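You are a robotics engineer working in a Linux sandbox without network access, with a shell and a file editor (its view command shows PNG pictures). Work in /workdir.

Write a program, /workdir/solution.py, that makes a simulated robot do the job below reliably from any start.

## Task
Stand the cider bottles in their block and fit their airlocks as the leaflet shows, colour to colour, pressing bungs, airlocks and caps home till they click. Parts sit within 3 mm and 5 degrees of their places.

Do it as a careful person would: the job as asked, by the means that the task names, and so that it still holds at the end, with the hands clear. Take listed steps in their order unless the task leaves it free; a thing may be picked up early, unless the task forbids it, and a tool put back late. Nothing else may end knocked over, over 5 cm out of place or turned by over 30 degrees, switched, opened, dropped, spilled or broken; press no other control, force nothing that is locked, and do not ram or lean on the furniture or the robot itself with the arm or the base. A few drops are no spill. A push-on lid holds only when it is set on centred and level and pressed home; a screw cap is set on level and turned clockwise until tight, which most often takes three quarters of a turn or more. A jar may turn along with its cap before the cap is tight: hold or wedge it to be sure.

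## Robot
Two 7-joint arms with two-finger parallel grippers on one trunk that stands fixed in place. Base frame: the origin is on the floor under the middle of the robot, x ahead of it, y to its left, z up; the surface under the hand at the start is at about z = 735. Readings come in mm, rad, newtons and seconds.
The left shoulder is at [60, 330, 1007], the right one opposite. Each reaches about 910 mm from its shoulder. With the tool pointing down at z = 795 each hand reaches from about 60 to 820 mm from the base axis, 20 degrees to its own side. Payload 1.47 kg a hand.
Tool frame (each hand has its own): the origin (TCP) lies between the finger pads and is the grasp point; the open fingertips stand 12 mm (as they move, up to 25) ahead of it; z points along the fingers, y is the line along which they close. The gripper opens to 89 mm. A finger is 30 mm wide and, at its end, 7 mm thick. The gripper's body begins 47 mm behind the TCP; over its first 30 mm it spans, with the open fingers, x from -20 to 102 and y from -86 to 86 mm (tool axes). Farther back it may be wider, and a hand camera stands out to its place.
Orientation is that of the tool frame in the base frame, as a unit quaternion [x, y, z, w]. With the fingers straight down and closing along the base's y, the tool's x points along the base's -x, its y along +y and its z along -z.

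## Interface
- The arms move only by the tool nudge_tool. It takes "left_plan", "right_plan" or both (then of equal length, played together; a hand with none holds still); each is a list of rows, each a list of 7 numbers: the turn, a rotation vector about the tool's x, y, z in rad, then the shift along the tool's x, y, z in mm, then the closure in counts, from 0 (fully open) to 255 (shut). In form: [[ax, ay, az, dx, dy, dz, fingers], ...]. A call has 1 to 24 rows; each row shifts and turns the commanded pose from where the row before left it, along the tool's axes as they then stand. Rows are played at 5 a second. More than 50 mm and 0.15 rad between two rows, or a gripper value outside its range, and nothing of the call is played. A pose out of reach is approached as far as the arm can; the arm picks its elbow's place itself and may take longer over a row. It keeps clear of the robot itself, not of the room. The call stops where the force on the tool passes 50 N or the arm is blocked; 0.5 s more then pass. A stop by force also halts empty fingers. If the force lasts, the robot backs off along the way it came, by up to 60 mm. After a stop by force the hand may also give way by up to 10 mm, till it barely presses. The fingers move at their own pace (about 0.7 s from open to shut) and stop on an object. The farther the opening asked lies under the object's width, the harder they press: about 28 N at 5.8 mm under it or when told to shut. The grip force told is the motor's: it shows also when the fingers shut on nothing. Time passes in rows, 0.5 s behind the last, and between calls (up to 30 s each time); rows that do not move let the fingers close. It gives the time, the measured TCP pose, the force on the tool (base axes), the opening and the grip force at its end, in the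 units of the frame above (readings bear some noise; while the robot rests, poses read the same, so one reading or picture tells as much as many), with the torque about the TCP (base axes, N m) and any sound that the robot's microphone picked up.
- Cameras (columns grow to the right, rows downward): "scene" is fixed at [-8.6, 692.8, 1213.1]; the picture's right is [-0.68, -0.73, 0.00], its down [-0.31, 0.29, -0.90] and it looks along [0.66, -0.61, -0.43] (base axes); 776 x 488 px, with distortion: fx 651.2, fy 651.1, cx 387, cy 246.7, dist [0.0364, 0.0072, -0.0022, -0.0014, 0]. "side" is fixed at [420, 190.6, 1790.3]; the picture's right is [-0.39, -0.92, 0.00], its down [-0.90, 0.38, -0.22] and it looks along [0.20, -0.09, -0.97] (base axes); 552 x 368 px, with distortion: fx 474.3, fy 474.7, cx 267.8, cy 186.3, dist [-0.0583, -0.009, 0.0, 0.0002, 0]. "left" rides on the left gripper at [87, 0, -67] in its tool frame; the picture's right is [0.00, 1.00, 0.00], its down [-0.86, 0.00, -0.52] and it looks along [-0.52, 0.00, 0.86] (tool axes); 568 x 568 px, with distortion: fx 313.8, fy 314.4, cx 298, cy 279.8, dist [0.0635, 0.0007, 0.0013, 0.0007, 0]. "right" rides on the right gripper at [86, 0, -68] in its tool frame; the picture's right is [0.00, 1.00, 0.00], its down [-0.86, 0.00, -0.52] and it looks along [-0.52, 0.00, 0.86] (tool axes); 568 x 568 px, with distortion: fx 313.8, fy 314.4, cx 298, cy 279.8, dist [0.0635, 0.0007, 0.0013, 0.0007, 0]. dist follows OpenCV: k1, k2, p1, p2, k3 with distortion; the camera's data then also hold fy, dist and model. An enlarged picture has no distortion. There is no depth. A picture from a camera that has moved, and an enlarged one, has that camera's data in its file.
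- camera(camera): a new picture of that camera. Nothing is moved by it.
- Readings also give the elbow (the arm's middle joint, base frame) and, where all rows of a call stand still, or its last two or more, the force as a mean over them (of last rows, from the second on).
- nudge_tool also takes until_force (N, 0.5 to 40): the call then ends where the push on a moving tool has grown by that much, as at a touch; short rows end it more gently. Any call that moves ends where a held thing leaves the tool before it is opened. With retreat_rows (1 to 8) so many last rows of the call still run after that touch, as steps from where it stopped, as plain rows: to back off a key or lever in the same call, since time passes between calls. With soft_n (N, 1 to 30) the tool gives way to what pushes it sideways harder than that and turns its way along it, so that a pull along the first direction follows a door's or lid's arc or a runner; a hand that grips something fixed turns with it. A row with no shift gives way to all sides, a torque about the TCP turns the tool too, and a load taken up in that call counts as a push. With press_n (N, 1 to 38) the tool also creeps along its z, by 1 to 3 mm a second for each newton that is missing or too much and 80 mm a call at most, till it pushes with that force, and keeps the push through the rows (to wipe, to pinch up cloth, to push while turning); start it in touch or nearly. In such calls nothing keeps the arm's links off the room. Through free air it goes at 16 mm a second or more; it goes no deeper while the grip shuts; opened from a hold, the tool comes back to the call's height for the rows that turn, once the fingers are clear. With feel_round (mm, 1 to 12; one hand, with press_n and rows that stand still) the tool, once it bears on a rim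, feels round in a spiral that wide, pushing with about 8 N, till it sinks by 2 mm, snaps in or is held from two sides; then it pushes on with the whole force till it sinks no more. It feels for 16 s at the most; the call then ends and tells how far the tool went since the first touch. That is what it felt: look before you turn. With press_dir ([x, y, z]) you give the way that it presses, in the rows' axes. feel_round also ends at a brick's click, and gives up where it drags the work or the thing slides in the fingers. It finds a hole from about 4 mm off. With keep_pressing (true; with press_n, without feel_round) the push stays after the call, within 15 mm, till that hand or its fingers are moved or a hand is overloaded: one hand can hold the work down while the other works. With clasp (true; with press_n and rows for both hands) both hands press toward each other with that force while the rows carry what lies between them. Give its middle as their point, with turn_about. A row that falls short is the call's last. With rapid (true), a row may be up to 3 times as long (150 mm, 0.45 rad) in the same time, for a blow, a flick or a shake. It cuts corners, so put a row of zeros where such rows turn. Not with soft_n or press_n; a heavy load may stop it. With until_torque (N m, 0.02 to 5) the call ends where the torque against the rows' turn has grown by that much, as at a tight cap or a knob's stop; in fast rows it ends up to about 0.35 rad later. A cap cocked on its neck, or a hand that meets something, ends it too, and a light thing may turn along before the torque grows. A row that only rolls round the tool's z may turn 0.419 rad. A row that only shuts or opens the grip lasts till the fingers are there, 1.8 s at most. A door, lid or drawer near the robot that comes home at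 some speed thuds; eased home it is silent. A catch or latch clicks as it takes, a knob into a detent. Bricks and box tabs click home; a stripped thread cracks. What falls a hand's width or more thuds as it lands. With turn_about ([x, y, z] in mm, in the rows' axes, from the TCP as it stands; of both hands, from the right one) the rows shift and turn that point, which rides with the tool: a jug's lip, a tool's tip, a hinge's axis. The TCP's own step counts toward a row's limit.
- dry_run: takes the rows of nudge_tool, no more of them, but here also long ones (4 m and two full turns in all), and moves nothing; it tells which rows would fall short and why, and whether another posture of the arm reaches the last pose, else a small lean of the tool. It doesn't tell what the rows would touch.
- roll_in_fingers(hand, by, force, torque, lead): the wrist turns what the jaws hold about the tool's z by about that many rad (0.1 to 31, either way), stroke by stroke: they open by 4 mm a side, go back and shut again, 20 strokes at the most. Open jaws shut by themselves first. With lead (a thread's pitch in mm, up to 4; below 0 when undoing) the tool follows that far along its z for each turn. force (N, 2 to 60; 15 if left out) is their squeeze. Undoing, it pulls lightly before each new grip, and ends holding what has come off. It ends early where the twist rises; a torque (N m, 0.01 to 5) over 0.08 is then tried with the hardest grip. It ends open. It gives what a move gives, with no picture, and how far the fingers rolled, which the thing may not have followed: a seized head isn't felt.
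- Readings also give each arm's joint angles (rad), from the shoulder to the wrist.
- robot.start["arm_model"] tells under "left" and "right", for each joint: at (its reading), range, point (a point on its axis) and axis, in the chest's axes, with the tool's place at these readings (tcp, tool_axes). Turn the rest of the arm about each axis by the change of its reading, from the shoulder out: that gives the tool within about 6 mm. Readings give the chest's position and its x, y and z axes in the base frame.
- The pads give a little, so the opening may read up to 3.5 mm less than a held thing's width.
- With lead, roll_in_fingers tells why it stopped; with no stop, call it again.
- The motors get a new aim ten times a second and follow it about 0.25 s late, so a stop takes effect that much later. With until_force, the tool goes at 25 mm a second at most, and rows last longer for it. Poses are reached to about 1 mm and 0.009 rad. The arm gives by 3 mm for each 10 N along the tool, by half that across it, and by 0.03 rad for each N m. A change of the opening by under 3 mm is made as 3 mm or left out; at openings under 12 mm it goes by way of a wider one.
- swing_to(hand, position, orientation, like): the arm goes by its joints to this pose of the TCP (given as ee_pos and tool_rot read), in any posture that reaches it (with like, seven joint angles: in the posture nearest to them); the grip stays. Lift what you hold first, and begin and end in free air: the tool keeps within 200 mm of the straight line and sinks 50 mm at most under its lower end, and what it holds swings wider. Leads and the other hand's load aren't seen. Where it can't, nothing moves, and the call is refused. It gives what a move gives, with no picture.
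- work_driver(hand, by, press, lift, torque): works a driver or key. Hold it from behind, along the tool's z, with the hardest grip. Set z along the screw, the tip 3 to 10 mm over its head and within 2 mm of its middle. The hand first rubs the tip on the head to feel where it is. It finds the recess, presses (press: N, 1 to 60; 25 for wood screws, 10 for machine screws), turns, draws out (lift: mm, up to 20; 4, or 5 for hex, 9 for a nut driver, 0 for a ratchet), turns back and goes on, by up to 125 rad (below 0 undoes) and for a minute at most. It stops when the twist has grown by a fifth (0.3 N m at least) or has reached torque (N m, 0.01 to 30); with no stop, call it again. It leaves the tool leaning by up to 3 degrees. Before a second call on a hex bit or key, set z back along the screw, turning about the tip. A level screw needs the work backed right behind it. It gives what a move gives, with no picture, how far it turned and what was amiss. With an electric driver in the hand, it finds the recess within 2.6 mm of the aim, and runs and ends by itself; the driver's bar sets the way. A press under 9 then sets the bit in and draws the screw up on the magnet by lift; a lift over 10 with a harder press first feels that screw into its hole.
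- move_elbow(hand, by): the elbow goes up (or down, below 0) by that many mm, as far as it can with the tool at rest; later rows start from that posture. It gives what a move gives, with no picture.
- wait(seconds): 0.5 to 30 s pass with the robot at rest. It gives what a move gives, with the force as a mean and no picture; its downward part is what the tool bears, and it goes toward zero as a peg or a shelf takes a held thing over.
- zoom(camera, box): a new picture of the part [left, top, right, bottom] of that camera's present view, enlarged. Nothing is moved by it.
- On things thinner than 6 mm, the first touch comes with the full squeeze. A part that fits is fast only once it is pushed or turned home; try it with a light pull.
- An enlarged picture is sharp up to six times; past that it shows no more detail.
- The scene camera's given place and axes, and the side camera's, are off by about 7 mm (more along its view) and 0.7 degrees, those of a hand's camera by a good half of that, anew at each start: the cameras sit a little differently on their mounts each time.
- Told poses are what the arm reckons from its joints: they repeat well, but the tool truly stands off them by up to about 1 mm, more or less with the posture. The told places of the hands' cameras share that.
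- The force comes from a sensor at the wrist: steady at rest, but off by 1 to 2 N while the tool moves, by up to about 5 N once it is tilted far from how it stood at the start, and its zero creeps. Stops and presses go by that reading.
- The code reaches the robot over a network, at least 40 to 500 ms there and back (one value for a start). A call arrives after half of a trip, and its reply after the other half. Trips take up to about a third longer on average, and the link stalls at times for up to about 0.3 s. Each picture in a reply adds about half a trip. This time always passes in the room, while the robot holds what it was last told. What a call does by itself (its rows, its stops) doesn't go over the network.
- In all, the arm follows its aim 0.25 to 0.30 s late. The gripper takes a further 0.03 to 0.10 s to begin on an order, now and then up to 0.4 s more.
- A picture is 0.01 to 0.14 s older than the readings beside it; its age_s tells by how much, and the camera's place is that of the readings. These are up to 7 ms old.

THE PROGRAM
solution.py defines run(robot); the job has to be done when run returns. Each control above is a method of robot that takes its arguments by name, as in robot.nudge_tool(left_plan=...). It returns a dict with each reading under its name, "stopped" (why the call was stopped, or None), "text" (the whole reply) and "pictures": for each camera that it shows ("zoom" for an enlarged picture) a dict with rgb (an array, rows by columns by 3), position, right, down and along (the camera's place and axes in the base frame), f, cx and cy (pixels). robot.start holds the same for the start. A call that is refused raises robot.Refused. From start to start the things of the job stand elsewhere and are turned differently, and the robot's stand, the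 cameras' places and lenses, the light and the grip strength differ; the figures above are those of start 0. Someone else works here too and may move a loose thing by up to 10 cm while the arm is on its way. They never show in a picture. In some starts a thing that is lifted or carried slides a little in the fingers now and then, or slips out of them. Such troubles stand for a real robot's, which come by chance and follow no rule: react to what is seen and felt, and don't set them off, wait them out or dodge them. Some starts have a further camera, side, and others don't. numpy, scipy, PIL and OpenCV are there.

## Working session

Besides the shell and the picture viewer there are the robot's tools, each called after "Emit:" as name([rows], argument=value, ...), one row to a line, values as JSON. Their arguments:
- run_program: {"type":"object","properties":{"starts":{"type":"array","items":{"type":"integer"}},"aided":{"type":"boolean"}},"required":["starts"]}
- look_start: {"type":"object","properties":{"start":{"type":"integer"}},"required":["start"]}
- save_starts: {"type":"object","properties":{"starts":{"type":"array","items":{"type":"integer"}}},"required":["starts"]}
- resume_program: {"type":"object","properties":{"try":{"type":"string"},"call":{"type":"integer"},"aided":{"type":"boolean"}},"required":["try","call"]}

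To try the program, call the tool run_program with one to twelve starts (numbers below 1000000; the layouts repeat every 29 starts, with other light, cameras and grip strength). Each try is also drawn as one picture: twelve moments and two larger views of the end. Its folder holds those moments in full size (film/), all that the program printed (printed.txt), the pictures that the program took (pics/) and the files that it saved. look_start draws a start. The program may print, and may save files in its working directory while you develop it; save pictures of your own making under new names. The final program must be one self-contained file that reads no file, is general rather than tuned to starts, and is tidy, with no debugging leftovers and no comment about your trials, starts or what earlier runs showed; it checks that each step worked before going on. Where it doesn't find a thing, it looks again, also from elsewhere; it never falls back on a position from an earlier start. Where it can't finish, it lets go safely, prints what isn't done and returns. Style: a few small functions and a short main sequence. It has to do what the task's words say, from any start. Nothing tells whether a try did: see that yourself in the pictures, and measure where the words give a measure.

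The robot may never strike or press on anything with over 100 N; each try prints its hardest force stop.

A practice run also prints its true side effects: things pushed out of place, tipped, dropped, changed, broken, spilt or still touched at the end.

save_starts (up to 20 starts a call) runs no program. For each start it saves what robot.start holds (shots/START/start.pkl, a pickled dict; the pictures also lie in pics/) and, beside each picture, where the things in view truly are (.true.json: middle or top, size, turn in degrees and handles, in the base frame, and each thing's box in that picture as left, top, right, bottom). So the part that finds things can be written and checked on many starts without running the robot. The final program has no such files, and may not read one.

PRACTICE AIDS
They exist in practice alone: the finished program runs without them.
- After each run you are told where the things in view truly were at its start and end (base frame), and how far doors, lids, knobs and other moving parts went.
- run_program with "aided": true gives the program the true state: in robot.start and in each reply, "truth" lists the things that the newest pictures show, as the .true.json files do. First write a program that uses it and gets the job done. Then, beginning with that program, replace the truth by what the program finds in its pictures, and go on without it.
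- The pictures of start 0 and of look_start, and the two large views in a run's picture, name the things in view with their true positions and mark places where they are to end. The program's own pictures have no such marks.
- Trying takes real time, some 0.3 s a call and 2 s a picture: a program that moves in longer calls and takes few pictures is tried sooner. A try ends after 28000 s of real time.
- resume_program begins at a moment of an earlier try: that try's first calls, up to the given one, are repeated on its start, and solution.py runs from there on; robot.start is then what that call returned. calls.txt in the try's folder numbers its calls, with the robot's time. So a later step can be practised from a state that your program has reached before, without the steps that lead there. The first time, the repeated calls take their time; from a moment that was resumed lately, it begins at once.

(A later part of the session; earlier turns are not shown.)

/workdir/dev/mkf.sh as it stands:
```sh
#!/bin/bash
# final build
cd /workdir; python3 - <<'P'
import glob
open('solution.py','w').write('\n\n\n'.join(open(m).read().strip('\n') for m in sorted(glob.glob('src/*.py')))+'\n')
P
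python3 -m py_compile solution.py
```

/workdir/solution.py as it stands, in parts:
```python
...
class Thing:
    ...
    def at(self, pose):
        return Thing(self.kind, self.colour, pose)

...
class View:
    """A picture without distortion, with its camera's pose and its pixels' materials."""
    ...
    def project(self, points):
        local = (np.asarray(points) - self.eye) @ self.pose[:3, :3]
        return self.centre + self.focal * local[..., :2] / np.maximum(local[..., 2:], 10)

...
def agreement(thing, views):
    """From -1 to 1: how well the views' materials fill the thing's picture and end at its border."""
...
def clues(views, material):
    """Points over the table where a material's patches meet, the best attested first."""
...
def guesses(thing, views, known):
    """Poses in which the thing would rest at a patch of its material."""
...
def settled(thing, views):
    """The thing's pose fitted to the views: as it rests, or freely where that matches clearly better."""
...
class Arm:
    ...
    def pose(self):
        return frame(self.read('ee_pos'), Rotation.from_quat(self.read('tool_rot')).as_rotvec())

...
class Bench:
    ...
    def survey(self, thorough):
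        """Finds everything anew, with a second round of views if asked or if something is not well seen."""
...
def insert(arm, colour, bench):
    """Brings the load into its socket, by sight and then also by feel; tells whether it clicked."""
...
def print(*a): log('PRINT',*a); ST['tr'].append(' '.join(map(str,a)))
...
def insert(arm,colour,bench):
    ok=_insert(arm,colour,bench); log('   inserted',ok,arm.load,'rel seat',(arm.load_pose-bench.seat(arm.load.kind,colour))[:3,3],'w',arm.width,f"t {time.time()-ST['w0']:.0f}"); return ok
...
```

Emit:
run_program(starts=[2,3,4,5,6,7], aided=true)

```text
start 2: the program ran to its end; ended at 2299 s after 860 calls; force stops 0; side effects: none; picture: runs/047_start2/film.png
truly, at the start (base frame, mm): bottle block middle [675.0, 71.0, 758.0], turned 12.0 degrees; apple cider bottle middle [646.0, 233.0, 810.0], turned 62.0 degrees; float middle [496.0, 231.0, 752.0], turned -71.0 degrees; pear cider bottle middle [516.0, -133.0, 810.0], turned 3.0 degrees; float middle [740.0, -187.0, 752.0], turned 35.0 degrees; bung middle [411.0, 108.0, 750.0], turned 1.0 degrees; airlock middle [434.0, 302.0, 753.0], turned -106.0 degrees; airlock cap middle [660.0, 495.0, 741.0], turned -118.0 degrees; bung middle [512.0, -224.0, 750.0], turned -126.0 degrees; airlock middle [510.0, 95.0, 753.0], turned 86.0 degrees; airlock cap middle [847.0, -301.0, 741.0], turned 64.0 degrees; airlock holder middle [644.0, -210.0, 748.0], turned -90.0 degrees; airlock holder middle [644.0, 390.0, 748.0], turned -90.0 degrees
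truly, at the end (base frame, mm): bottle block middle [675.0, 71.0, 758.0], turned 12.0 degrees; apple cider bottle middle [318.0, 21.0, 764.0], turned 57.0 degrees; float middle [496.0, 231.0, 752.0], turned -71.0 degrees; pear cider bottle middle [516.0, -133.0, 810.0], turned 3.0 degrees; float middle [740.0, -187.0, 752.0], turned 35.0 degrees; bung middle [411.0, 108.0, 750.0], turned 1.0 degrees; airlock middle [434.0, 302.0, 753.0], turned -106.0 degrees; airlock cap middle [660.0, 495.0, 741.0], turned -118.0 degrees; bung middle [512.0, -224.0, 750.0], turned -126.0 degrees; airlock middle [510.0, 95.0, 753.0], turned 86.0 degrees; airlock cap middle [847.0, -301.0, 741.0], turned 64.0 degrees; leaflet middle [941.0, 79.0, 868.0], turned -82.0 degrees; airlock holder middle [644.0, -210.0, 748.0], turned -90.0 degrees
calls 859 laid []|Trouble: no red bottle is to be seen.|Trouble: no red bottle is to be seen.|Trouble: no red bottle is to be seen.|Trouble: no red bottle is to be seen.|Trouble: no red bottle is to be seen.|Trouble: no red bottle is to be seen.|Trouble: no red bottle is to be seen.|Trouble: no red bottle is to be seen.|Trouble: no red bottle is to be seen.|Trouble: no red bottle is to be seen.|Trouble: no

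start 3: the program ran to its end; ended at 2180 s after 867 calls; force stops 0; side effects: none; picture: runs/047_start3/film.png
truly, at the start (base frame, mm): bottle block middle [688.0, -126.0, 758.0], turned -2.0 degrees; apple cider bottle middle [646.0, 170.0, 810.0], turned -28.0 degrees; float middle [541.0, -78.0, 752.0], turned -86.0 degrees; pear cider bottle middle [661.0, 54.0, 810.0], turned 139.0 degrees; float middle [529.0, 109.0, 752.0], turned 50.0 degrees; bung middle [622.0, 302.0, 747.0], turned 109.0 degrees; airlock middle [554.0, 23.0, 753.0], turned 80.0 degrees; airlock cap middle [447.0, 41.0, 741.0], turned -126.0 degrees; bung middle [619.0, -230.0, 750.0], turned 178.0 degrees; airlock middle [493.0, -182.0, 753.0], turned 73.0 degrees; airlock cap middle [670.0, -404.0, 741.0], turned -64.0 degrees; airlock holder middle [644.0, -310.0, 748.0], turned -90.0 degrees; airlock holder middle [558.0, 277.0, 748.0], turned -114.0 degrees
truly, at the end (base frame, mm): bottle block middle [688.0, -126.0, 758.0], turned -2.0 degrees; apple cider bottle middle [230.0, -59.0, 764.0], turned 89.0 degrees; float middle [541.0, -78.0, 752.0], turned -86.0 degrees; pear cider bottle middle [661.0, 54.0, 810.0], turned 139.0 degrees; float middle [529.0, 109.0, 752.0], turned 50.0 degrees; bung middle [622.0, 302.0, 747.0], turned 109.0 degrees; airlock middle [554.0, 23.0, 753.0], turned 80.0 degrees; airlock cap middle [447.0, 41.0, 741.0], turned -126.0 degrees; bung middle [619.0, -230.0, 750.0], turned 178.0 degrees; airlock middle [493.0, -182.0, 753.0], turned 73.0 degrees; airlock cap middle [670.0, -404.0, 741.0], turned -64.0 degrees; leaflet middle [948.0, -76.0, 868.0], turned -89.0 degrees; airlock holder middle [558.0,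 277.0, 748.0], turned -114.0 degrees
calls 866 laid [('red bottle', array([317., -57., 764.]), np.float64(0.0))]|Trouble: the red bottle is not where it was expected.|Trouble: no red bottle is to be seen.|Trouble: no red bottle is to be seen.|Trouble: no red bottle is to be seen.|Trouble: no red bottle is to be seen.|Trouble: no red bottle is to be seen.|Trouble: no red bottle is to be seen.|Trouble: no red bottle is to be seen.|Trouble: no re

start 4: the program ran to its end; ended at 191 s after 117 calls; force stops 0; side effects: none; picture: runs/047_start4/film.png
truly, at the start (base frame, mm): bottle block middle [468.0, 83.0, 758.0], turned 175.0 degrees; apple cider bottle middle [768.0, 372.0, 810.0], turned 34.0 degrees; float middle [768.0, 3.0, 752.0], turned 23.0 degrees; pear cider bottle middle [775.0, -173.0, 810.0], turned -106.0 degrees; float middle [698.0, 53.0, 752.0], turned 88.0 degrees; bung middle [443.0, 244.0, 750.0], turned 80.0 degrees; airlock middle [603.0, 254.0, 753.0], turned -116.0 degrees; airlock cap middle [686.0, -37.0, 741.0], turned 10.0 degrees; bung middle [514.0, -117.0, 750.0], turned 113.0 degrees; airlock middle [691.0, -354.0, 753.0], turned 52.0 degrees; airlock cap middle [411.0, -222.0, 741.0], turned -23.0 degrees; airlock holder middle [644.0, 340.0, 748.0], turned -90.0 degrees; airlock holder middle [644.0, -260.0, 748.0], turned -90.0 degrees
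truly, at the end (base frame, mm): bottle block middle [468.0, 83.0, 758.0], turned 175.0 degrees; apple cider bottle middle [524.0, 73.0, 822.0], turned -14.0 degrees; float middle [768.0, 3.0, 752.0], turned 23.0 degrees; pear cider bottle middle [775.0, -173.0, 810.0], turned -106.0 degrees; float middle [698.0, 53.0, 752.0], turned 88.0 degrees; bung middle [443.0, 244.0, 750.0], turned 80.0 degrees; airlock middle [603.0, 254.0, 753.0], turned -116.0 degrees; airlock cap middle [686.0, -37.0, 741.0], turned 10.0 degrees; bung middle [514.0, -117.0, 750.0], turned 113.0 degrees; airlock middle [691.0, -354.0, 753.0], turned 52.0 degrees; airlock cap middle [411.0, -222.0, 741.0], turned -23.0 degrees; airlock holder middle [644.0, 340.0, 748.0], turned -90.0 degrees; airlock holder middle [644.0, -260.0, 748.0], turned -90.0 degrees; leaflet middle [934.0, 133.0, 868.0], turned -88.0 degrees
calls 116 laid [('red bottle', array([ 357., -157.,  764.]), np.float64(0.0))]

start 5: the program ran to its end; ended at 110 s after 59 calls; force stops 0; side effects: none; picture: runs/047_start5/film.png
truly, at the start (base frame, mm): bottle block middle [527.0, 53.0, 758.0], turned 169.0 degrees; apple cider bottle middle [709.0, 177.0, 810.0], turned -143.0 degrees; float middle [410.0, -83.0, 752.0], turned -163.0 degrees; pear cider bottle middle [753.0, -190.0, 810.0], turned 95.0 degrees; float middle [531.0, -355.0, 752.0], turned -55.0 degrees; bung middle [448.0, 215.0, 750.0], turned 36.0 degrees; airlock middle [763.0, 18.0, 753.0], turned -115.0 degrees; airlock cap middle [545.0, -79.0, 741.0], turned 68.0 degrees; bung middle [713.0, -86.0, 750.0], turned 128.0 degrees; airlock middle [764.0, -410.0, 753.0], turned -106.0 degrees; airlock cap middle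 [651.0, -215.0, 741.0], turned -173.0 degrees; airlock holder middle [644.0, 290.0, 748.0], turned -90.0 degrees; airlock holder middle [644.0, -310.0, 748.0], turned -90.0 degrees
truly, at the end (base frame, mm): bottle block middle [527.0, 53.0, 758.0], turned 169.0 degrees; apple cider bottle middle [786.0, 231.0, 764.0], turned -52.0 degrees; float middle [410.0, -83.0, 752.0], turned -163.0 degrees; pear cider bottle middle [753.0, -190.0, 810.0], turned 95.0 degrees; float middle [531.0, -355.0, 752.0], turned -55.0 degrees; bung middle [448.0, 215.0, 750.0], turned 36.0 degrees; airlock middle [763.0, 18.0, 753.0], turned -115.0 degrees; airlock cap middle [545.0, -79.0, 741.0], turned 68.0 degrees; bung middle [713.0, -86.0, 750.0], turned 128.0 degrees; airlock middle [764.0, -410.0, 753.0], turned -106.0 degrees; airlock cap middle [651.0, -215.0, 741.0], turned -173.0 degrees; airlock holder middle [644.0, 290.0, 748.0], turned -90.0 degrees; leaflet middle [933.0, -44.0, 868.0], turned -92.0 degrees
CRASH ^^^^^^^^^^^^^^^^^^^^^^^^^^^^^^^^^^^^^^^^^^^^^^^^^^
  File "solution.py", line 986, in __init__
    costs, postures = reach_costs(arm, part.kind, self.tools.reshape(-1, 4, 4), things, supports)
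                                       ^^^^^^^^^
AttributeError: 'NoneType' object has no attribute 'kind'

calls 59

start 6: the program ran to its end; ended at 258 s after 146 calls; force stops 0; side effects: none; picture: runs/047_start6/film.png
truly, at the start (base frame, mm): bottle block middle [681.0, 104.0, 758.0], turned 144.0 degrees; apple cider bottle middle [484.0, 39.0, 810.0], turned -128.0 degrees; float middle [505.0, 180.0, 752.0], turned -177.0 degrees; pear cider bottle middle [705.0, -92.0, 810.0], turned -50.0 degrees; float middle [539.0, -410.0, 752.0], turned 87.0 degrees; bung middle [737.0, 367.0, 750.0], turned 29.0 degrees; airlock middle [487.0, 353.0, 753.0], turned -111.0 degrees; airlock cap middle [586.0, -60.0, 741.0], turned 53.0 degrees; bung middle [404.0, -41.0, 750.0], turned 149.0 degrees; airlock middle [662.0, -195.0, 753.0], turned 162.0 degrees; airlock cap middle [368.0, -121.0, 741.0], turned -47.0 degrees; airlock holder middle [644.0, 290.0, 748.0], turned -90.0 degrees
truly, at the end (base frame, mm): bottle block middle [681.0, 104.0, 758.0], turned 144.0 degrees; apple cider bottle middle [723.0, 66.0, 822.0], turned 31.0 degrees; float middle [505.0, 180.0, 752.0], turned -177.0 degrees; pear cider bottle middle [705.0, -92.0, 810.0], turned -50.0 degrees; float middle [539.0, -410.0, 752.0], turned 87.0 degrees; bung middle [737.0, 367.0, 750.0], turned 29.0 degrees; airlock middle [487.0, 353.0, 753.0], turned -111.0 degrees; airlock cap middle [586.0, -60.0, 741.0], turned 53.0 degrees; bung middle [407.0, -94.0, 750.0], turned -142.0 degrees; airlock middle [662.0, -195.0, 753.0], turned 162.0 degrees; airlock cap middle [368.0, -121.0, 741.0], turned -47.0 degrees; leaflet middle [937.0, -36.0, 868.0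], turned -91.0 degrees; airlock holder middle [644.0, 290.0, 748.0], turned -90.0 degrees; airlock holder middle [644.0, -310.0, 748.0], turned -90.0 degrees
calls 145 laid [('red bottle', array([406.,  -3., 764.]), np.float64(0.0))]|Trouble: the red bottle is not where it was expected.

start 7: the program ran to its end; ended at 2055 s after 858 calls; force stops 0; side effects: none; picture: runs/047_start7/film.png
truly, at the start (base frame, mm): bottle block middle [697.0, 152.0, 758.0], turned -179.0 degrees; apple cider bottle middle [683.0, 284.0, 810.0], turned 68.0 degrees; float middle [474.0, 215.0, 752.0], turned -80.0 degrees; pear cider bottle middle [455.0, -128.0, 810.0], turned 40.0 degrees; float middle [495.0, -18.0, 752.0], turned -155.0 degrees; bung middle [787.0, 363.0, 750.0], turned -166.0 degrees; airlock middle [523.0, 72.0, 753.0], turned -160.0 degrees; airlock cap middle [736.0, 498.0, 741.0], turned -24.0 degrees; bung middle [731.0, -43.0, 750.0], turned -18.0 degrees; airlock middle [673.0, 12.0, 753.0], turned 175.0 degrees; airlock cap middle [689.0, -309.0, 741.0], turned -153.0 degrees; airlock holder middle [644.0, 390.0, 748.0], turned -90.0 degrees; airlock holder middle [644.0, -210.0, 748.0], turned -90.0 degrees
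truly, at the end (base frame, mm): bottle block middle [697.0, 152.0, 758.0], turned -179.0 degrees; apple cider bottle middle [308.0, 19.0, 764.0], turned 90.0 degrees; float middle [474.0, 215.0, 752.0], turned -80.0 degrees; pear cider bottle middle [455.0, -128.0, 810.0], turned 40.0 degrees; float middle [495.0, -18.0, 752.0], turned -155.0 degrees; bung middle [787.0, 363.0, 750.0], turned -166.0 degrees; airlock middle [523.0, 72.0, 753.0], turned -160.0 degrees; airlock cap middle [736.0, 498.0, 741.0], turned -24.0 degrees; bung middle [731.0, -43.0, 750.0], turned -18.0 degrees; airlock middle [673.0, 12.0, 753.0], turned 175.0 degrees; airlock cap middle [689.0, -309.0, 741.0], turned -153.0 degrees; leaflet middle [941.0, -5.0, 868.0], turned -92.0 degrees; airlock holder middle [644.0, -210.0, 748.0], turned -90.0 degrees
calls 857 laid []|Trouble: no red bottle is to be seen.|Trouble: no red bottle is to be seen.|Trouble: no red bottle is to be seen.|Trouble: no red bottle is to be seen.|Trouble: no red bottle is to be seen.|Trouble: no red bottle is to be seen.|Trouble: no red bottle is to be seen.|Trouble: no red bottle is to be seen.|Trouble: no red bottle is to be seen.|Trouble: no red bottle is to be seen.|Trouble: no
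```

```bash
cd /workdir; for s in 5 4 6; do echo == $s; grep -v "cal \|survey" runs/047_start$s/log.txt | cut -c1-200 | head -42; done; ls runs/047_start2/*survey.jpg | head -6
```

```text
== 5
[32] == pick red bottle [709.4 178.3 810.1] left cost 0.2 phi -0 
[38]    loc red bottle d [ 1.6  0.2 -1. ] r [ 0. -0.  0.] sh0.53 n1 w36.7 err[ 2.   1.5 -0.9] tilt0/0
[41]    loc red bottle d [ 0.  -0.2 -0. ] r [ 0. -0.  0.] sh0.52 n1 w36.7 err[ 2.   1.2 -0.9] tilt0/0
[43]     l {} F [0. 0. 0.] w 0.0 z 945.3  stopped in row 4 (left hand): the held thing left the tool; the commanded pose is now the 
[43]    let_go red bottle at [711.3 179.1 789.6] tilt 0.0
[47] == pick red bottle [711.3 179.1 810.1] left cost 0.2 phi -0 
[53]    loc red bottle d [ -5.5 -11.4   0.2] r [-0. -0.  0.] sh0.04 n9 w36.7 err[-80.2 -63.3  46.3] tilt0/90
[53] == pick red bottle [711.3 179.1 810.1] left cost 0.2 phi -0 
[59]    loc red bottle d [ -5.3 -10.3  -0.1] r [ 0.  0. -0.] sh0.08 n9 w36.7 err[-80.  -62.2  46. ] tilt0/90
[59] Traceback (most recent call last):
  File "solution.py", line 1858, in run
    try: _run(robot)
         ~~~~^^^^^^^
  File "solution.py", line 1764, in run
    fit_both('bottle', bench)
    ~~~~~~~~^^^^^^^^^^^^^^^^^
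  File "solution.py", line 1898, in fit_both
    pose,joints=best_reach(arm,[frame(spot)],bench.things)
                ~~~~~~~~~~^^^^^^^^^^^^^^^^^^^^^^^^^^^^^^^^
  File "solution.py", line 1443, in best_reach
    move = cheapest(Reaches(arm, arm.load, shifted(pose, 3 * UP), things, supports, arm.grasp[None]).best()
                    for pose in poses)
  File "solution.py", line 975, in cheapest
    return min(moves, key=lambda move: move.cost, default=Move(np.inf))
  File "solution.py", line 1443, in <genexpr>
    move = cheapest(Reaches(arm, arm.load, shifted(pose, 3 * UP), things, supports, arm.grasp[None]).best()
                    ~~~~~~~^^^^^^^^^^^^^^^^^^^^^^^^^^^^^^^^^^^^^^^^^^^^^^^^^^^^^^^^^^^^^^^^^^^^^^^^^
  File "solution.py", line 986, in __init__
    costs, postures = reach_costs(arm, part.kind, self.tools.reshape(-1, 4, 4), things, supports)
                                       ^^^^^^^^^
AttributeError: 'NoneType' object has no attribute 'kind'

[59] cpu 20 wall 153
== 4
[32] == pick red bottle [769.4 373.9 810.1] left cost 0.3 phi -15 
[38]    loc red bottle d [ 0.1 -1.6  0.8] r [-0.  0.  0.] sh0.51 n1 w36.7 err[1.5 0.2 0.9] tilt0/0
[41]    loc red bottle d [-0.1 -0.4 -0.2] r [-0.  0.  0.] sh0.49 n1 w36.7 err[ 1.4 -0.1  0.7] tilt0/0
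[44]    grip red bottle d [ 0.   0.2 -0.1] r [-0.  -0.1  0. ] sh0.48 n5 w27.1 err[1.4 0.7 1.3] tilt0/0
[48]     l {'until_force': 4} F [ 0.2  0.1 -2.5] w 27.1 z 890.4  stopped in row 20 (left hand): the force on the tool changed by as much as was asked; the 
[51]    SHORT [4.4 4.3 4. ] [ 1.4  0.5 -0.   1.8 -0.8  1.2  0.9] gles: [-0.38, -0.649, -0.007, 2.018, -0.009, 1.775, -0.387] right_elbow: [-66.1, -280.2, 1272.1] left joints allow a turn about the too
[53]    SHORT [ 36.4  16.1 -39.7] [ 1.4  0.5 -0.   1.8 -0.8  1.2  0.9] gles: [-0.38, -0.649, -0.007, 2.018, -0.007, 1.775, -0.387] right_elbow: [-66.1, -280.2, 1272.1] left joints allow a turn about t
[76] PRINT laid [('red bottle', array([ 357., -157.,  764.]), np.float64(0.0))]
[82]    loc red bottle d [-1.8  1.3 -0.4] r [0.  0.  0.9] sh0.51 n1 w36.7 err[-1.2  0.3 -0.1] tilt90/90
[85]    loc red bottle d [-0.7 -0.6  0.3] r [0. 0. 0.] sh0.56 n1 w36.7 err[-1.9 -0.2  0.1] tilt90/90
[88]    let_go red bottle at [ 310.8 -201.1  728.6] tilt 0.1
[92] == pick red bottle [ 310.8 -201.1  810.1] left cost 0.4 phi -0 
[96]    loc red bottle d [ 7.5  6.7 -0.1] r [-0. -0.  0.] sh0.53 n9 w37.2 err[ 1.3 -0.3  0. ] tilt0/0
[99]    loc red bottle d [-0.1 -0.4 -0. ] r [-0. -0.  0.] sh0.51 n1 w37.2 err[ 1.2 -0.8  0. ] tilt0/0
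[102]    grip red bottle d [ 0.3  0.4 -0.6] r [ 0.1 -0.3  0. ] sh0.56 n5 w26.4 err[ 0.6 -0.9  0.6] tilt0/0
[106]    loc block d [-0.9  1.2 -0.6] r [ 0.   0.  -0.1] sh0.65 n1 w26.4 err[ 1.2  0.8 -0.4] tilt0/0
[109]    grip red bottle d [ 0.3 -0.1  0.2] r [0.  0.3 0. ] sh0.51 n5 w26.4 err[ 0.8 -0.6  0.5] tilt0/1
[110]    lined red bottle F [-0.3  0.5 -4.7]
[111]     l {'until_force': 4} F [-0.3  0.1 -2.6] w 26.4 z 902.7  stopped in row 17 (left hand): the force on the tool changed by as much as was asked; the 
[111]    inserted False red bottle rel seat [ 0.8 -0.3  0.6] w 26.4 t 277
[111]    let_go red bottle at [525.4  73.  747. ] tilt 0.2
[116]    loc red bottle d [0.1 0.2 0.8] r [0. 0. 0.] sh0.45 n1 w37.7 err[0.6 0.5 0.3] tilt0/0
[116] cpu 37 wall 287
== 6
[32] == pick red bottle [484.   38.5 810.1] right cost 0.2 phi -0 
[37]    loc red bottle d [-0.7  1.3 -1. ] r [ 0.  0. -0.] sh0.46 n1 w36.8 err[-0.7  0.9 -0.9] tilt0/0
[40]    loc red bottle d [ 0.2 -0.   0.1] r [ 0.  0. -0.] sh0.47 n1 w36.8 err[-0.5  0.9 -0.9] tilt0/0
[43]    grip red bottle d [-0.1  0.1 -0.7] r [ 0.3 -0.5  0. ] sh0.49 n5 w27.2 err[ 0.1  0.7 -0.5] tilt0/0
[45]     r {'until_force': 4} F [ 0.1  0.3 -2.4] w 27.2 z 889.5  stopped in row 20 (right hand): the force on the tool changed by as much as was asked; the
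[74] PRINT laid [('red bottle', array([406.,  -3., 764.]), np.float64(0.0))]
[80]    loc red bottle d [ 0.1  0.9 -1.3] r [ 0.   0.  -0.8] sh0.47 n1 w36.8 err[-0.1  1.  -1. ] tilt90/90
[83]    loc red bottle d [-1.1  0.1  1.3] r [ 0. -0.  0.] sh0.56 n1 w36.8 err[-1.1  1.1  0.3] tilt90/90
[86]    let_go red bottle at [343.5 -17.4 729.9] tilt 0.0
[90] == pick red bottle [343.5 -17.4 810.1] right cost 1.0 phi 30 
[95]    loc red bottle d [ 1.7 15.6 -0.1] r [-0.  0.  0.] sh0.07 n9 w36.8 err[-50.8   3.1  -0. ] tilt0/0
[95] PRINT Trouble: the red bottle is not where it was expected.
[117] == pick red bottle [396.   -3.7 810.1] left cost 1.0 phi 30 
[122]    loc red bottle d [-1.7 -2.1 -0.2] r [-0.  0.  0.] sh0.58 n1 w36.8 err[-1.7 -0.8 -0.1] tilt0/0
[125]    loc red bottle d [0.4 0.2 0.2] r [-0.  0.  0.] sh0.52 n1 w36.8 err[-1.3 -0.6  0.2] tilt0/0
[128]    grip red bottle d [-0.2 -0.3 -0.8] r [-0.1  0.3  0.1] sh0.46 n5 w27.2 err[-0.8 -0.1  0.5] tilt0/0
[135]    loc block d [-0.7 -3.7 -0. ] r [0.  0.  0.2] sh0.65 n1 w27.2 err[ 0.2 -4.2  0.1] tilt0/0
[138]    grip red bottle d [ 0.7 -1.   0.9] r [ 0.2  0.4 -0.2] sh0.45 n5 w27.2 err[ 0.4 -2.9  0.3] tilt0/0
[139]    lined red bottle F [-0.2 -0.3 -4.8]
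[140]     l {'until_force': 4} F [ 0.7  0.1 -2.2] w 27.2 z 900.8  stopped in row 17 (left hand): the force on the tool changed by as much as was asked; the 
[140]    inserted False red bottle rel seat [0.4 0.  0.6] w 27.2 t 394
[140]    let_go red bottle at [723.8  62.6 747.5] tilt 0.2
[145]    loc red bottle d [ 1.2 -0.5 -0.1] r [0. 0. 0.] sh0.38 n9 w37.6 err[ 1.5 -3.9  0. ] tilt0/0
[145] cpu 61 wall 404
runs/047_start2/032_survey.jpg
runs/047_start2/080_survey.jpg
runs/047_start2/099_survey.jpg
runs/047_start2/120_survey.jpg
runs/047_start2/139_survey.jpg
runs/047_start2/160_survey.jpg
```

View /workdir/runs/047_start2/080_survey.jpg

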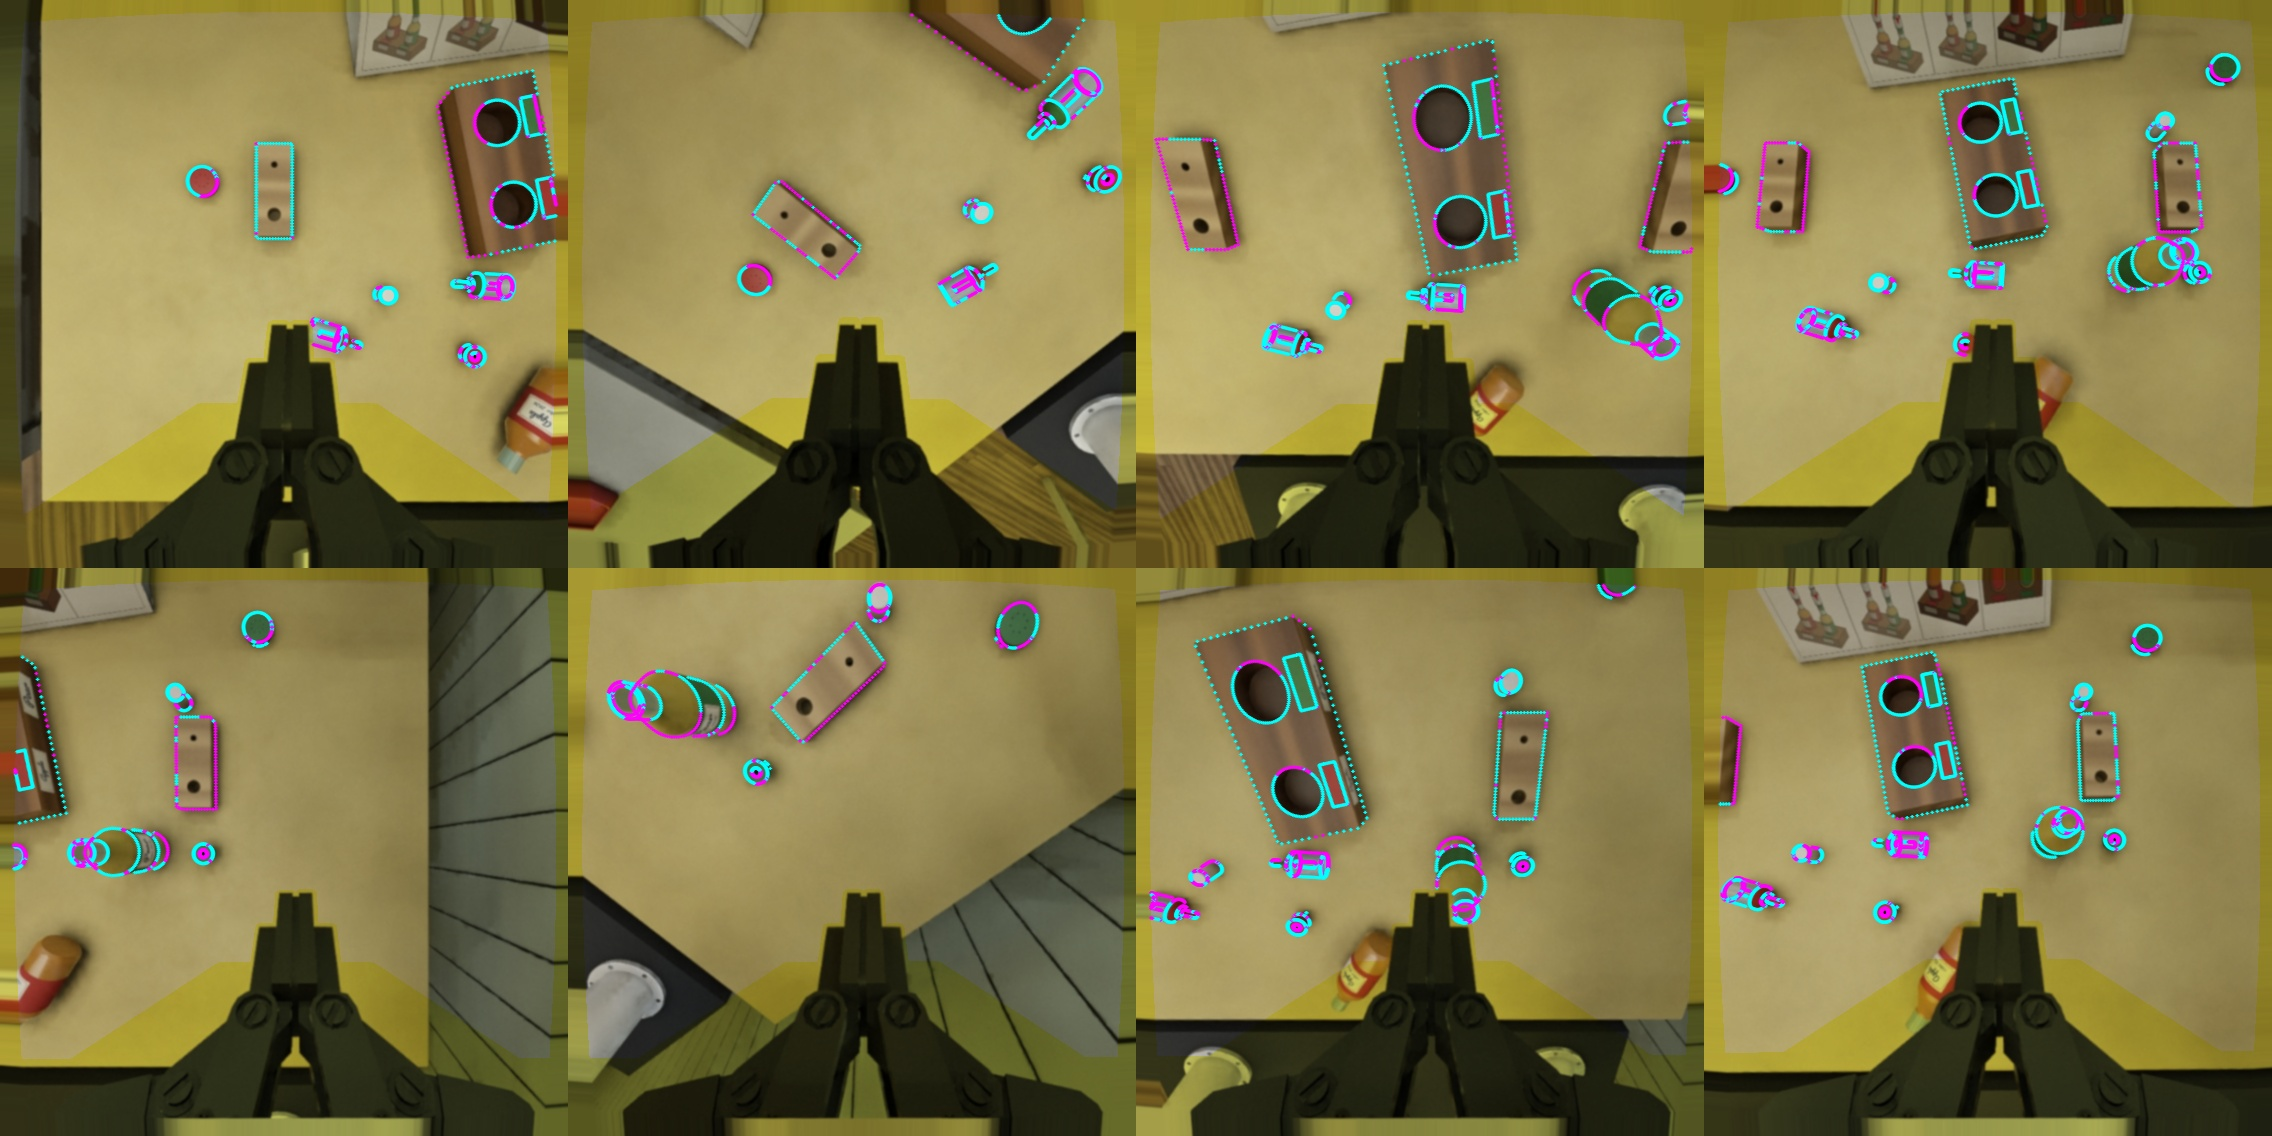

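View /workdir/runs/047_start2/099_survey.jpg

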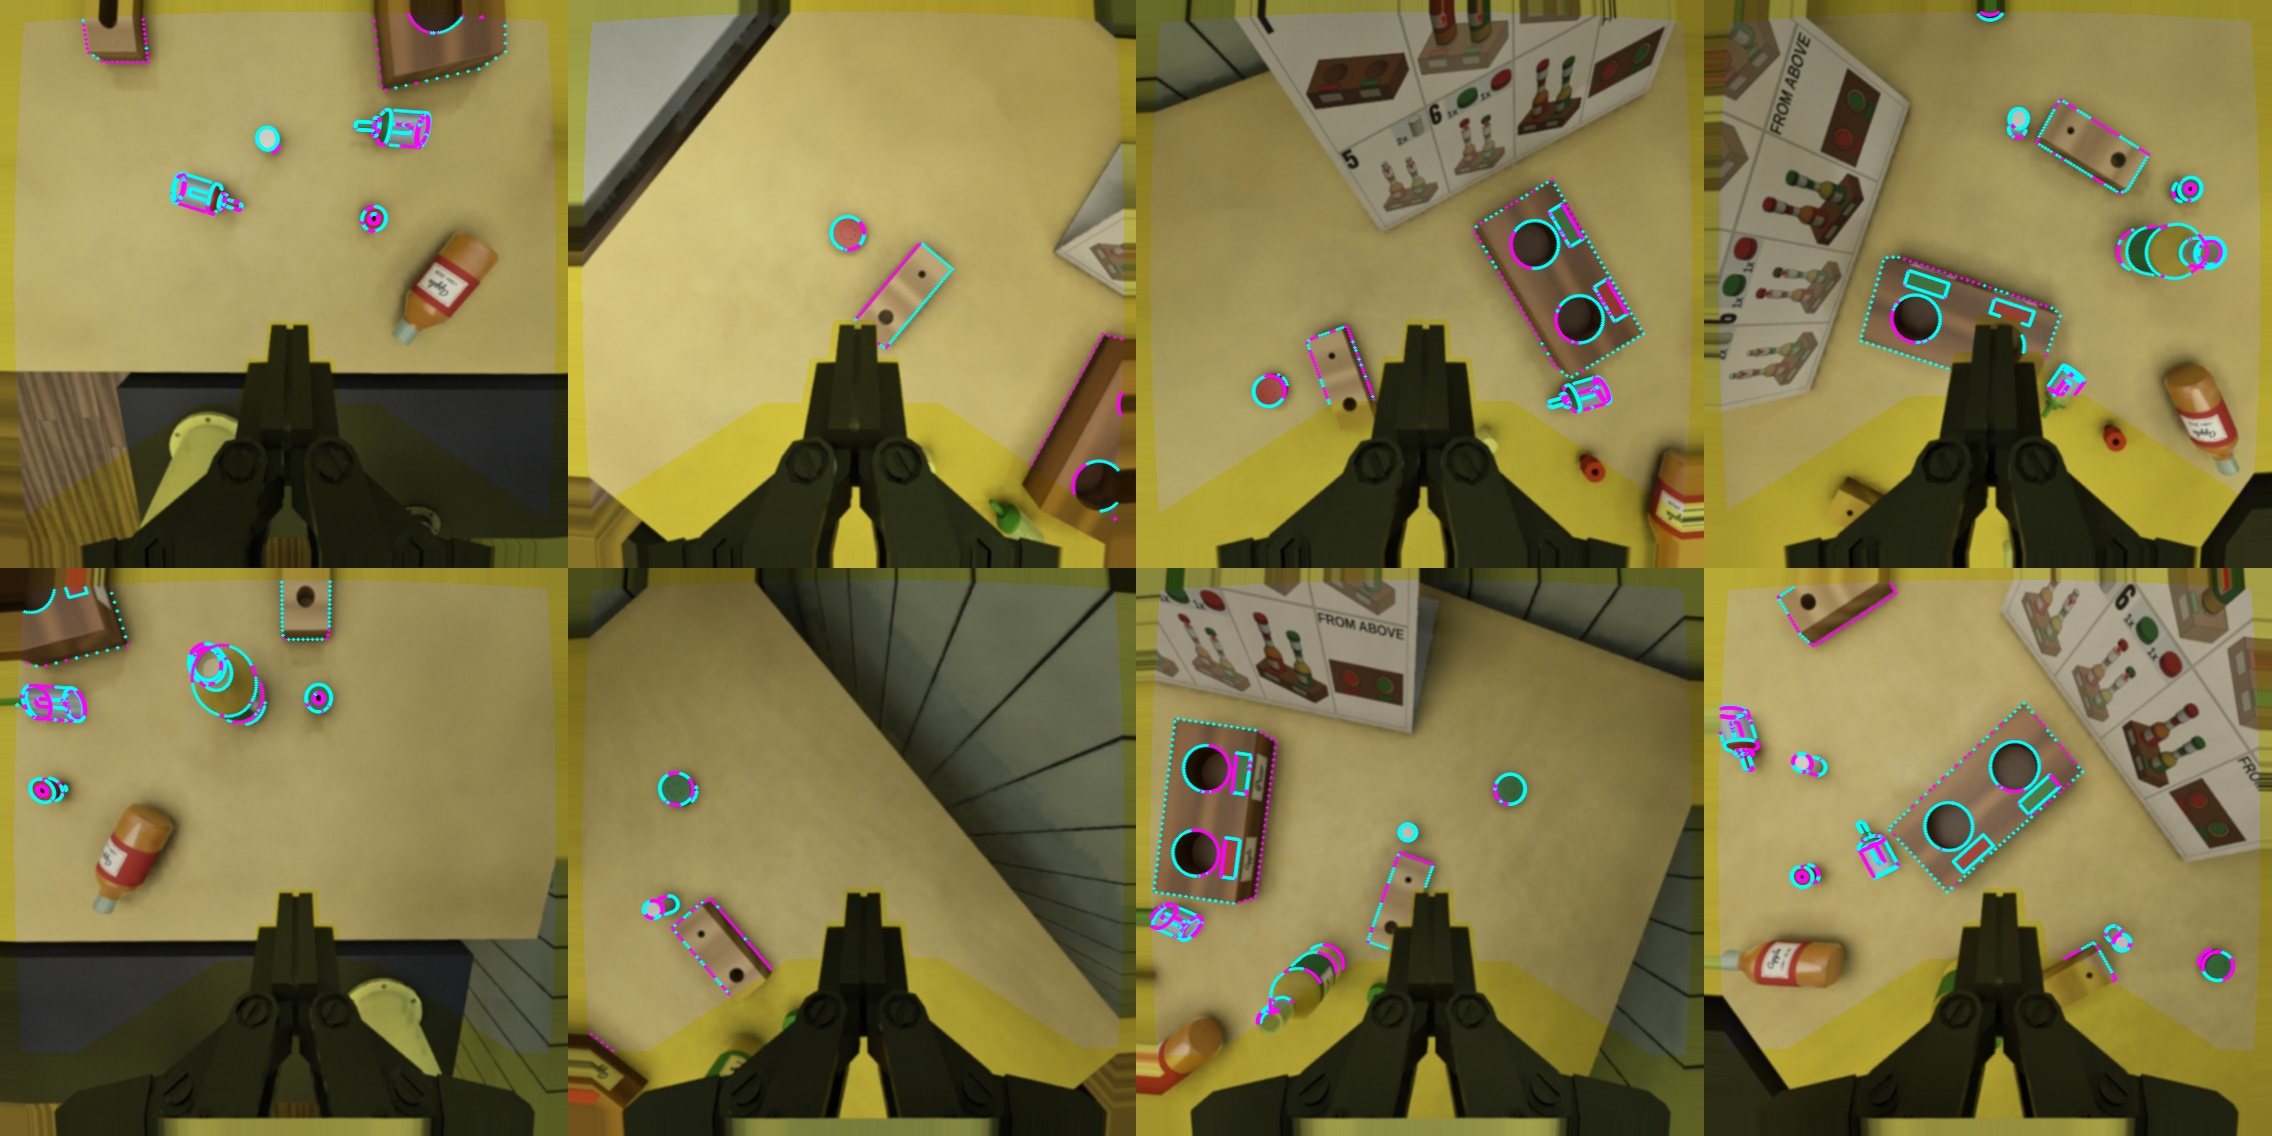

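```bash
cd /workdir; bash dev/mkf.sh; cat > dev/ly.py <<'P'
import sys,pickle,glob,cv2,numpy as np
sys.path.insert(0,'/workdir')
import solution as S
from solution import *
np.set_printoptions(precision=2,suppress=True,linewidth=200)
def load(f):
    vs=[]
    for d in pickle.load(open(f,'rb')):
        v=View.__new__(View); v.__dict__.update(d); v.rgb=cv2.imdecode(d['rgb'],1).astype(np.float32); v.labels=cv2.imdecode(d['labels'],0); vs.append(v)
    return vs
PAL=np.array([(200,200,120),(110,60,20),(255,170,0),(255,255,255),(0,160,0),(220,0,0),(0,0,0),(120,120,255),(60,60,60)],np.uint8)
if __name__=='__main__':
  tiles=[]
  for run,mid in (('047_start2',(318,21,764)),('047_start3',(230,-59,764)),('047_start7',(308,19,764))):
    f=sorted(glob.glob(f'runs/{run}/*survey.pkl'))[-1]
    vs=load(f); print(run,len(vs))
    print([c.round() for c in clues(vs,'red')])
    w=Thing('bottle','red')
    r=sorted([(agreement(t,vs),t) for t in map(w.at,guesses(w,vs,[]))],key=first,reverse=True)[:4]
    for m,t in r:
        t2=t.at(settled(t,vs)); print(round(m,2),t.middle,t.pose[:3,2],'->',round(agreement(t2,vs),2),t2.middle,t2.pose[:3,2])
    for i in (0,8,12):
        v=vs[i]; p=np.clip(v.project(np.array(mid,float)),100,467).astype(int); sl=(slice(p[1]-100,p[1]+100),slice(p[0]-100,p[0]+100))
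        tiles+= [np.vstack([v.rgb[sl].astype(np.uint8),PAL[v.labels[sl]]])]
  cv2.imwrite('m.png',np.hstack(tiles)[...,::-1])
P
OMP_NUM_THREADS=1 python3 dev/ly.py
```

```text
047_start2 16
[array([629.,  22., 782.]), array([411., 110., 756.]), array([432., 289., 757.]), array([896., -56., 797.]), array([661., 494., 746.]), array([879.,  36., 794.]), array([887., -58., 783.]), array([621.,  37., 749.]), array([312.,  18., 765.]), array([884., 135., 826.]), array([922., -60., 750.]), array([343.,  20., 751.]), array([625.,  20., 751.]), array([875., -53., 812.]), array([882.,  39., 783.]), array([900.,  39., 823.]), array([307.,  26., 751.]), array([429., 297., 751.]), array([904., -63., 751.]), array([901.,  41., 751.]), array([296.,  20., 751.]), array([926., -69., 748.]), array([351.,  22., 763.]), array([332.,  19., 788.])]
0.18 [320.19  26.16 764.3 ] [-0.87  0.5   0.  ] -> 0.26 [317.35  23.26 764.3 ] [-0.84  0.55  0.  ]
0.03 [343.49  12.71 764.3 ] [ 0.87 -0.5   0.  ] -> 0.12 [339.59   8.6  764.3 ] [ 0.83 -0.56  0.  ]
-0.11 [338.57   7.78 764.3 ] [ 0.5  -0.87  0.  ] -> 0.0 [338.78   8.22 764.3 ] [ 0.66 -0.75  0.  ]
-0.12 [330.88  26.96 764.3 ] [-0.87  0.5   0.  ] -> 0.26 [317.45  23.19 764.3 ] [-0.84  0.55  0.  ]
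047_start3 16
[array([557.,  39., 759.]), array([448.,  43., 746.]), array([623., 305., 750.]), array([ 631., -162.,  782.]), array([ 877., -206.,  782.]), array([ 881., -112.,  796.]), array([559.,  38., 768.]), array([ 886., -206.,  795.]), array([447.,  45., 737.]), array([899., -13., 824.]), array([ 908., -229.,  752.]), array([ 623., -156.,  750.]), array([ 868., -199.,  810.]), array([558.,  49., 751.]), array([ 901., -198.,  752.]), array([ 885., -207.,  770.]), array([ 881., -104.,  782.]), array([555.,  32., 751.]), array([ 640., -145.,  751.]), array([ 627., -169.,  751.]), array([ 892., -221.,  751.]), array([625., 305., 737.]), array([450.,  41., 760.]), array([456.,  56., 751.])]
-0.2 [ 631.35 -148.54  764.3 ] [0. 1. 0.] -> -0.16 [ 632.41 -139.25  764.3 ] [0.04 1.   0.  ]
-0.21 [ 624.62 -150.34  764.3 ] [-0.5   0.87  0.  ] -> -0.23 [ 621.63 -151.21  764.3 ] [-0.4   0.92  0.  ]
-0.21 [ 616.59 -143.94  764.3 ] [-0.5   0.87  0.  ] -> -0.21 [ 617.13 -145.51  764.3 ] [-0.5   0.86  0.  ]
-0.21 [ 623.31 -142.14  764.3 ] [0. 1. 0.] -> -0.18 [ 627.83 -139.19  764.3 ] [0.02 1.   0.  ]
047_start7 16
[array([508.,  67., 758.]), array([751., 194., 782.]), array([789., 363., 755.]), array([ 871., -129.,  798.]), array([736., 497., 745.]), array([ 864., -129.,  783.]), array([872., -39., 799.]), array([ 895., -143.,  751.]), array([283.,  15., 749.]), array([871., -27., 787.]), array([895.,  61., 825.]), array([754., 190., 753.]), array([ 889., -115.,  753.]), array([758., 207., 751.]), array([877., -30., 777.]), array([315.,  12., 770.]), array([309.,  24., 751.]), array([514.,  72., 751.]), array([502.,  66., 748.]), array([ 878., -140.,  751.]), array([890., -34., 751.]), array([866., -38., 808.]), array([ 847., -122.,  822.]), array([890., -33., 767.])]
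0.08 [301.22  12.46 764.3 ] [-1.  0.  0.] -> 0.27 [307.06  20.08 764.3 ] [-1.   -0.01  0.  ]
0.0 [295.77  23.83 764.3 ] [-1.  0.  0.] -> 0.27 [307.06  20.1  764.3 ] [-1.   -0.01  0.  ]
-0.02 [297.57  17.1  764.3 ] [-0.87 -0.5   0.  ] -> 0.03 [300.63  21.89 764.3 ] [-0.93 -0.36  0.  ]
-0.02 [328.12  12.46 764.3 ] [1. 0. 0.] -> 0.11 [333.78  20.35 764.3 ] [1.   0.01 0.  ]
```

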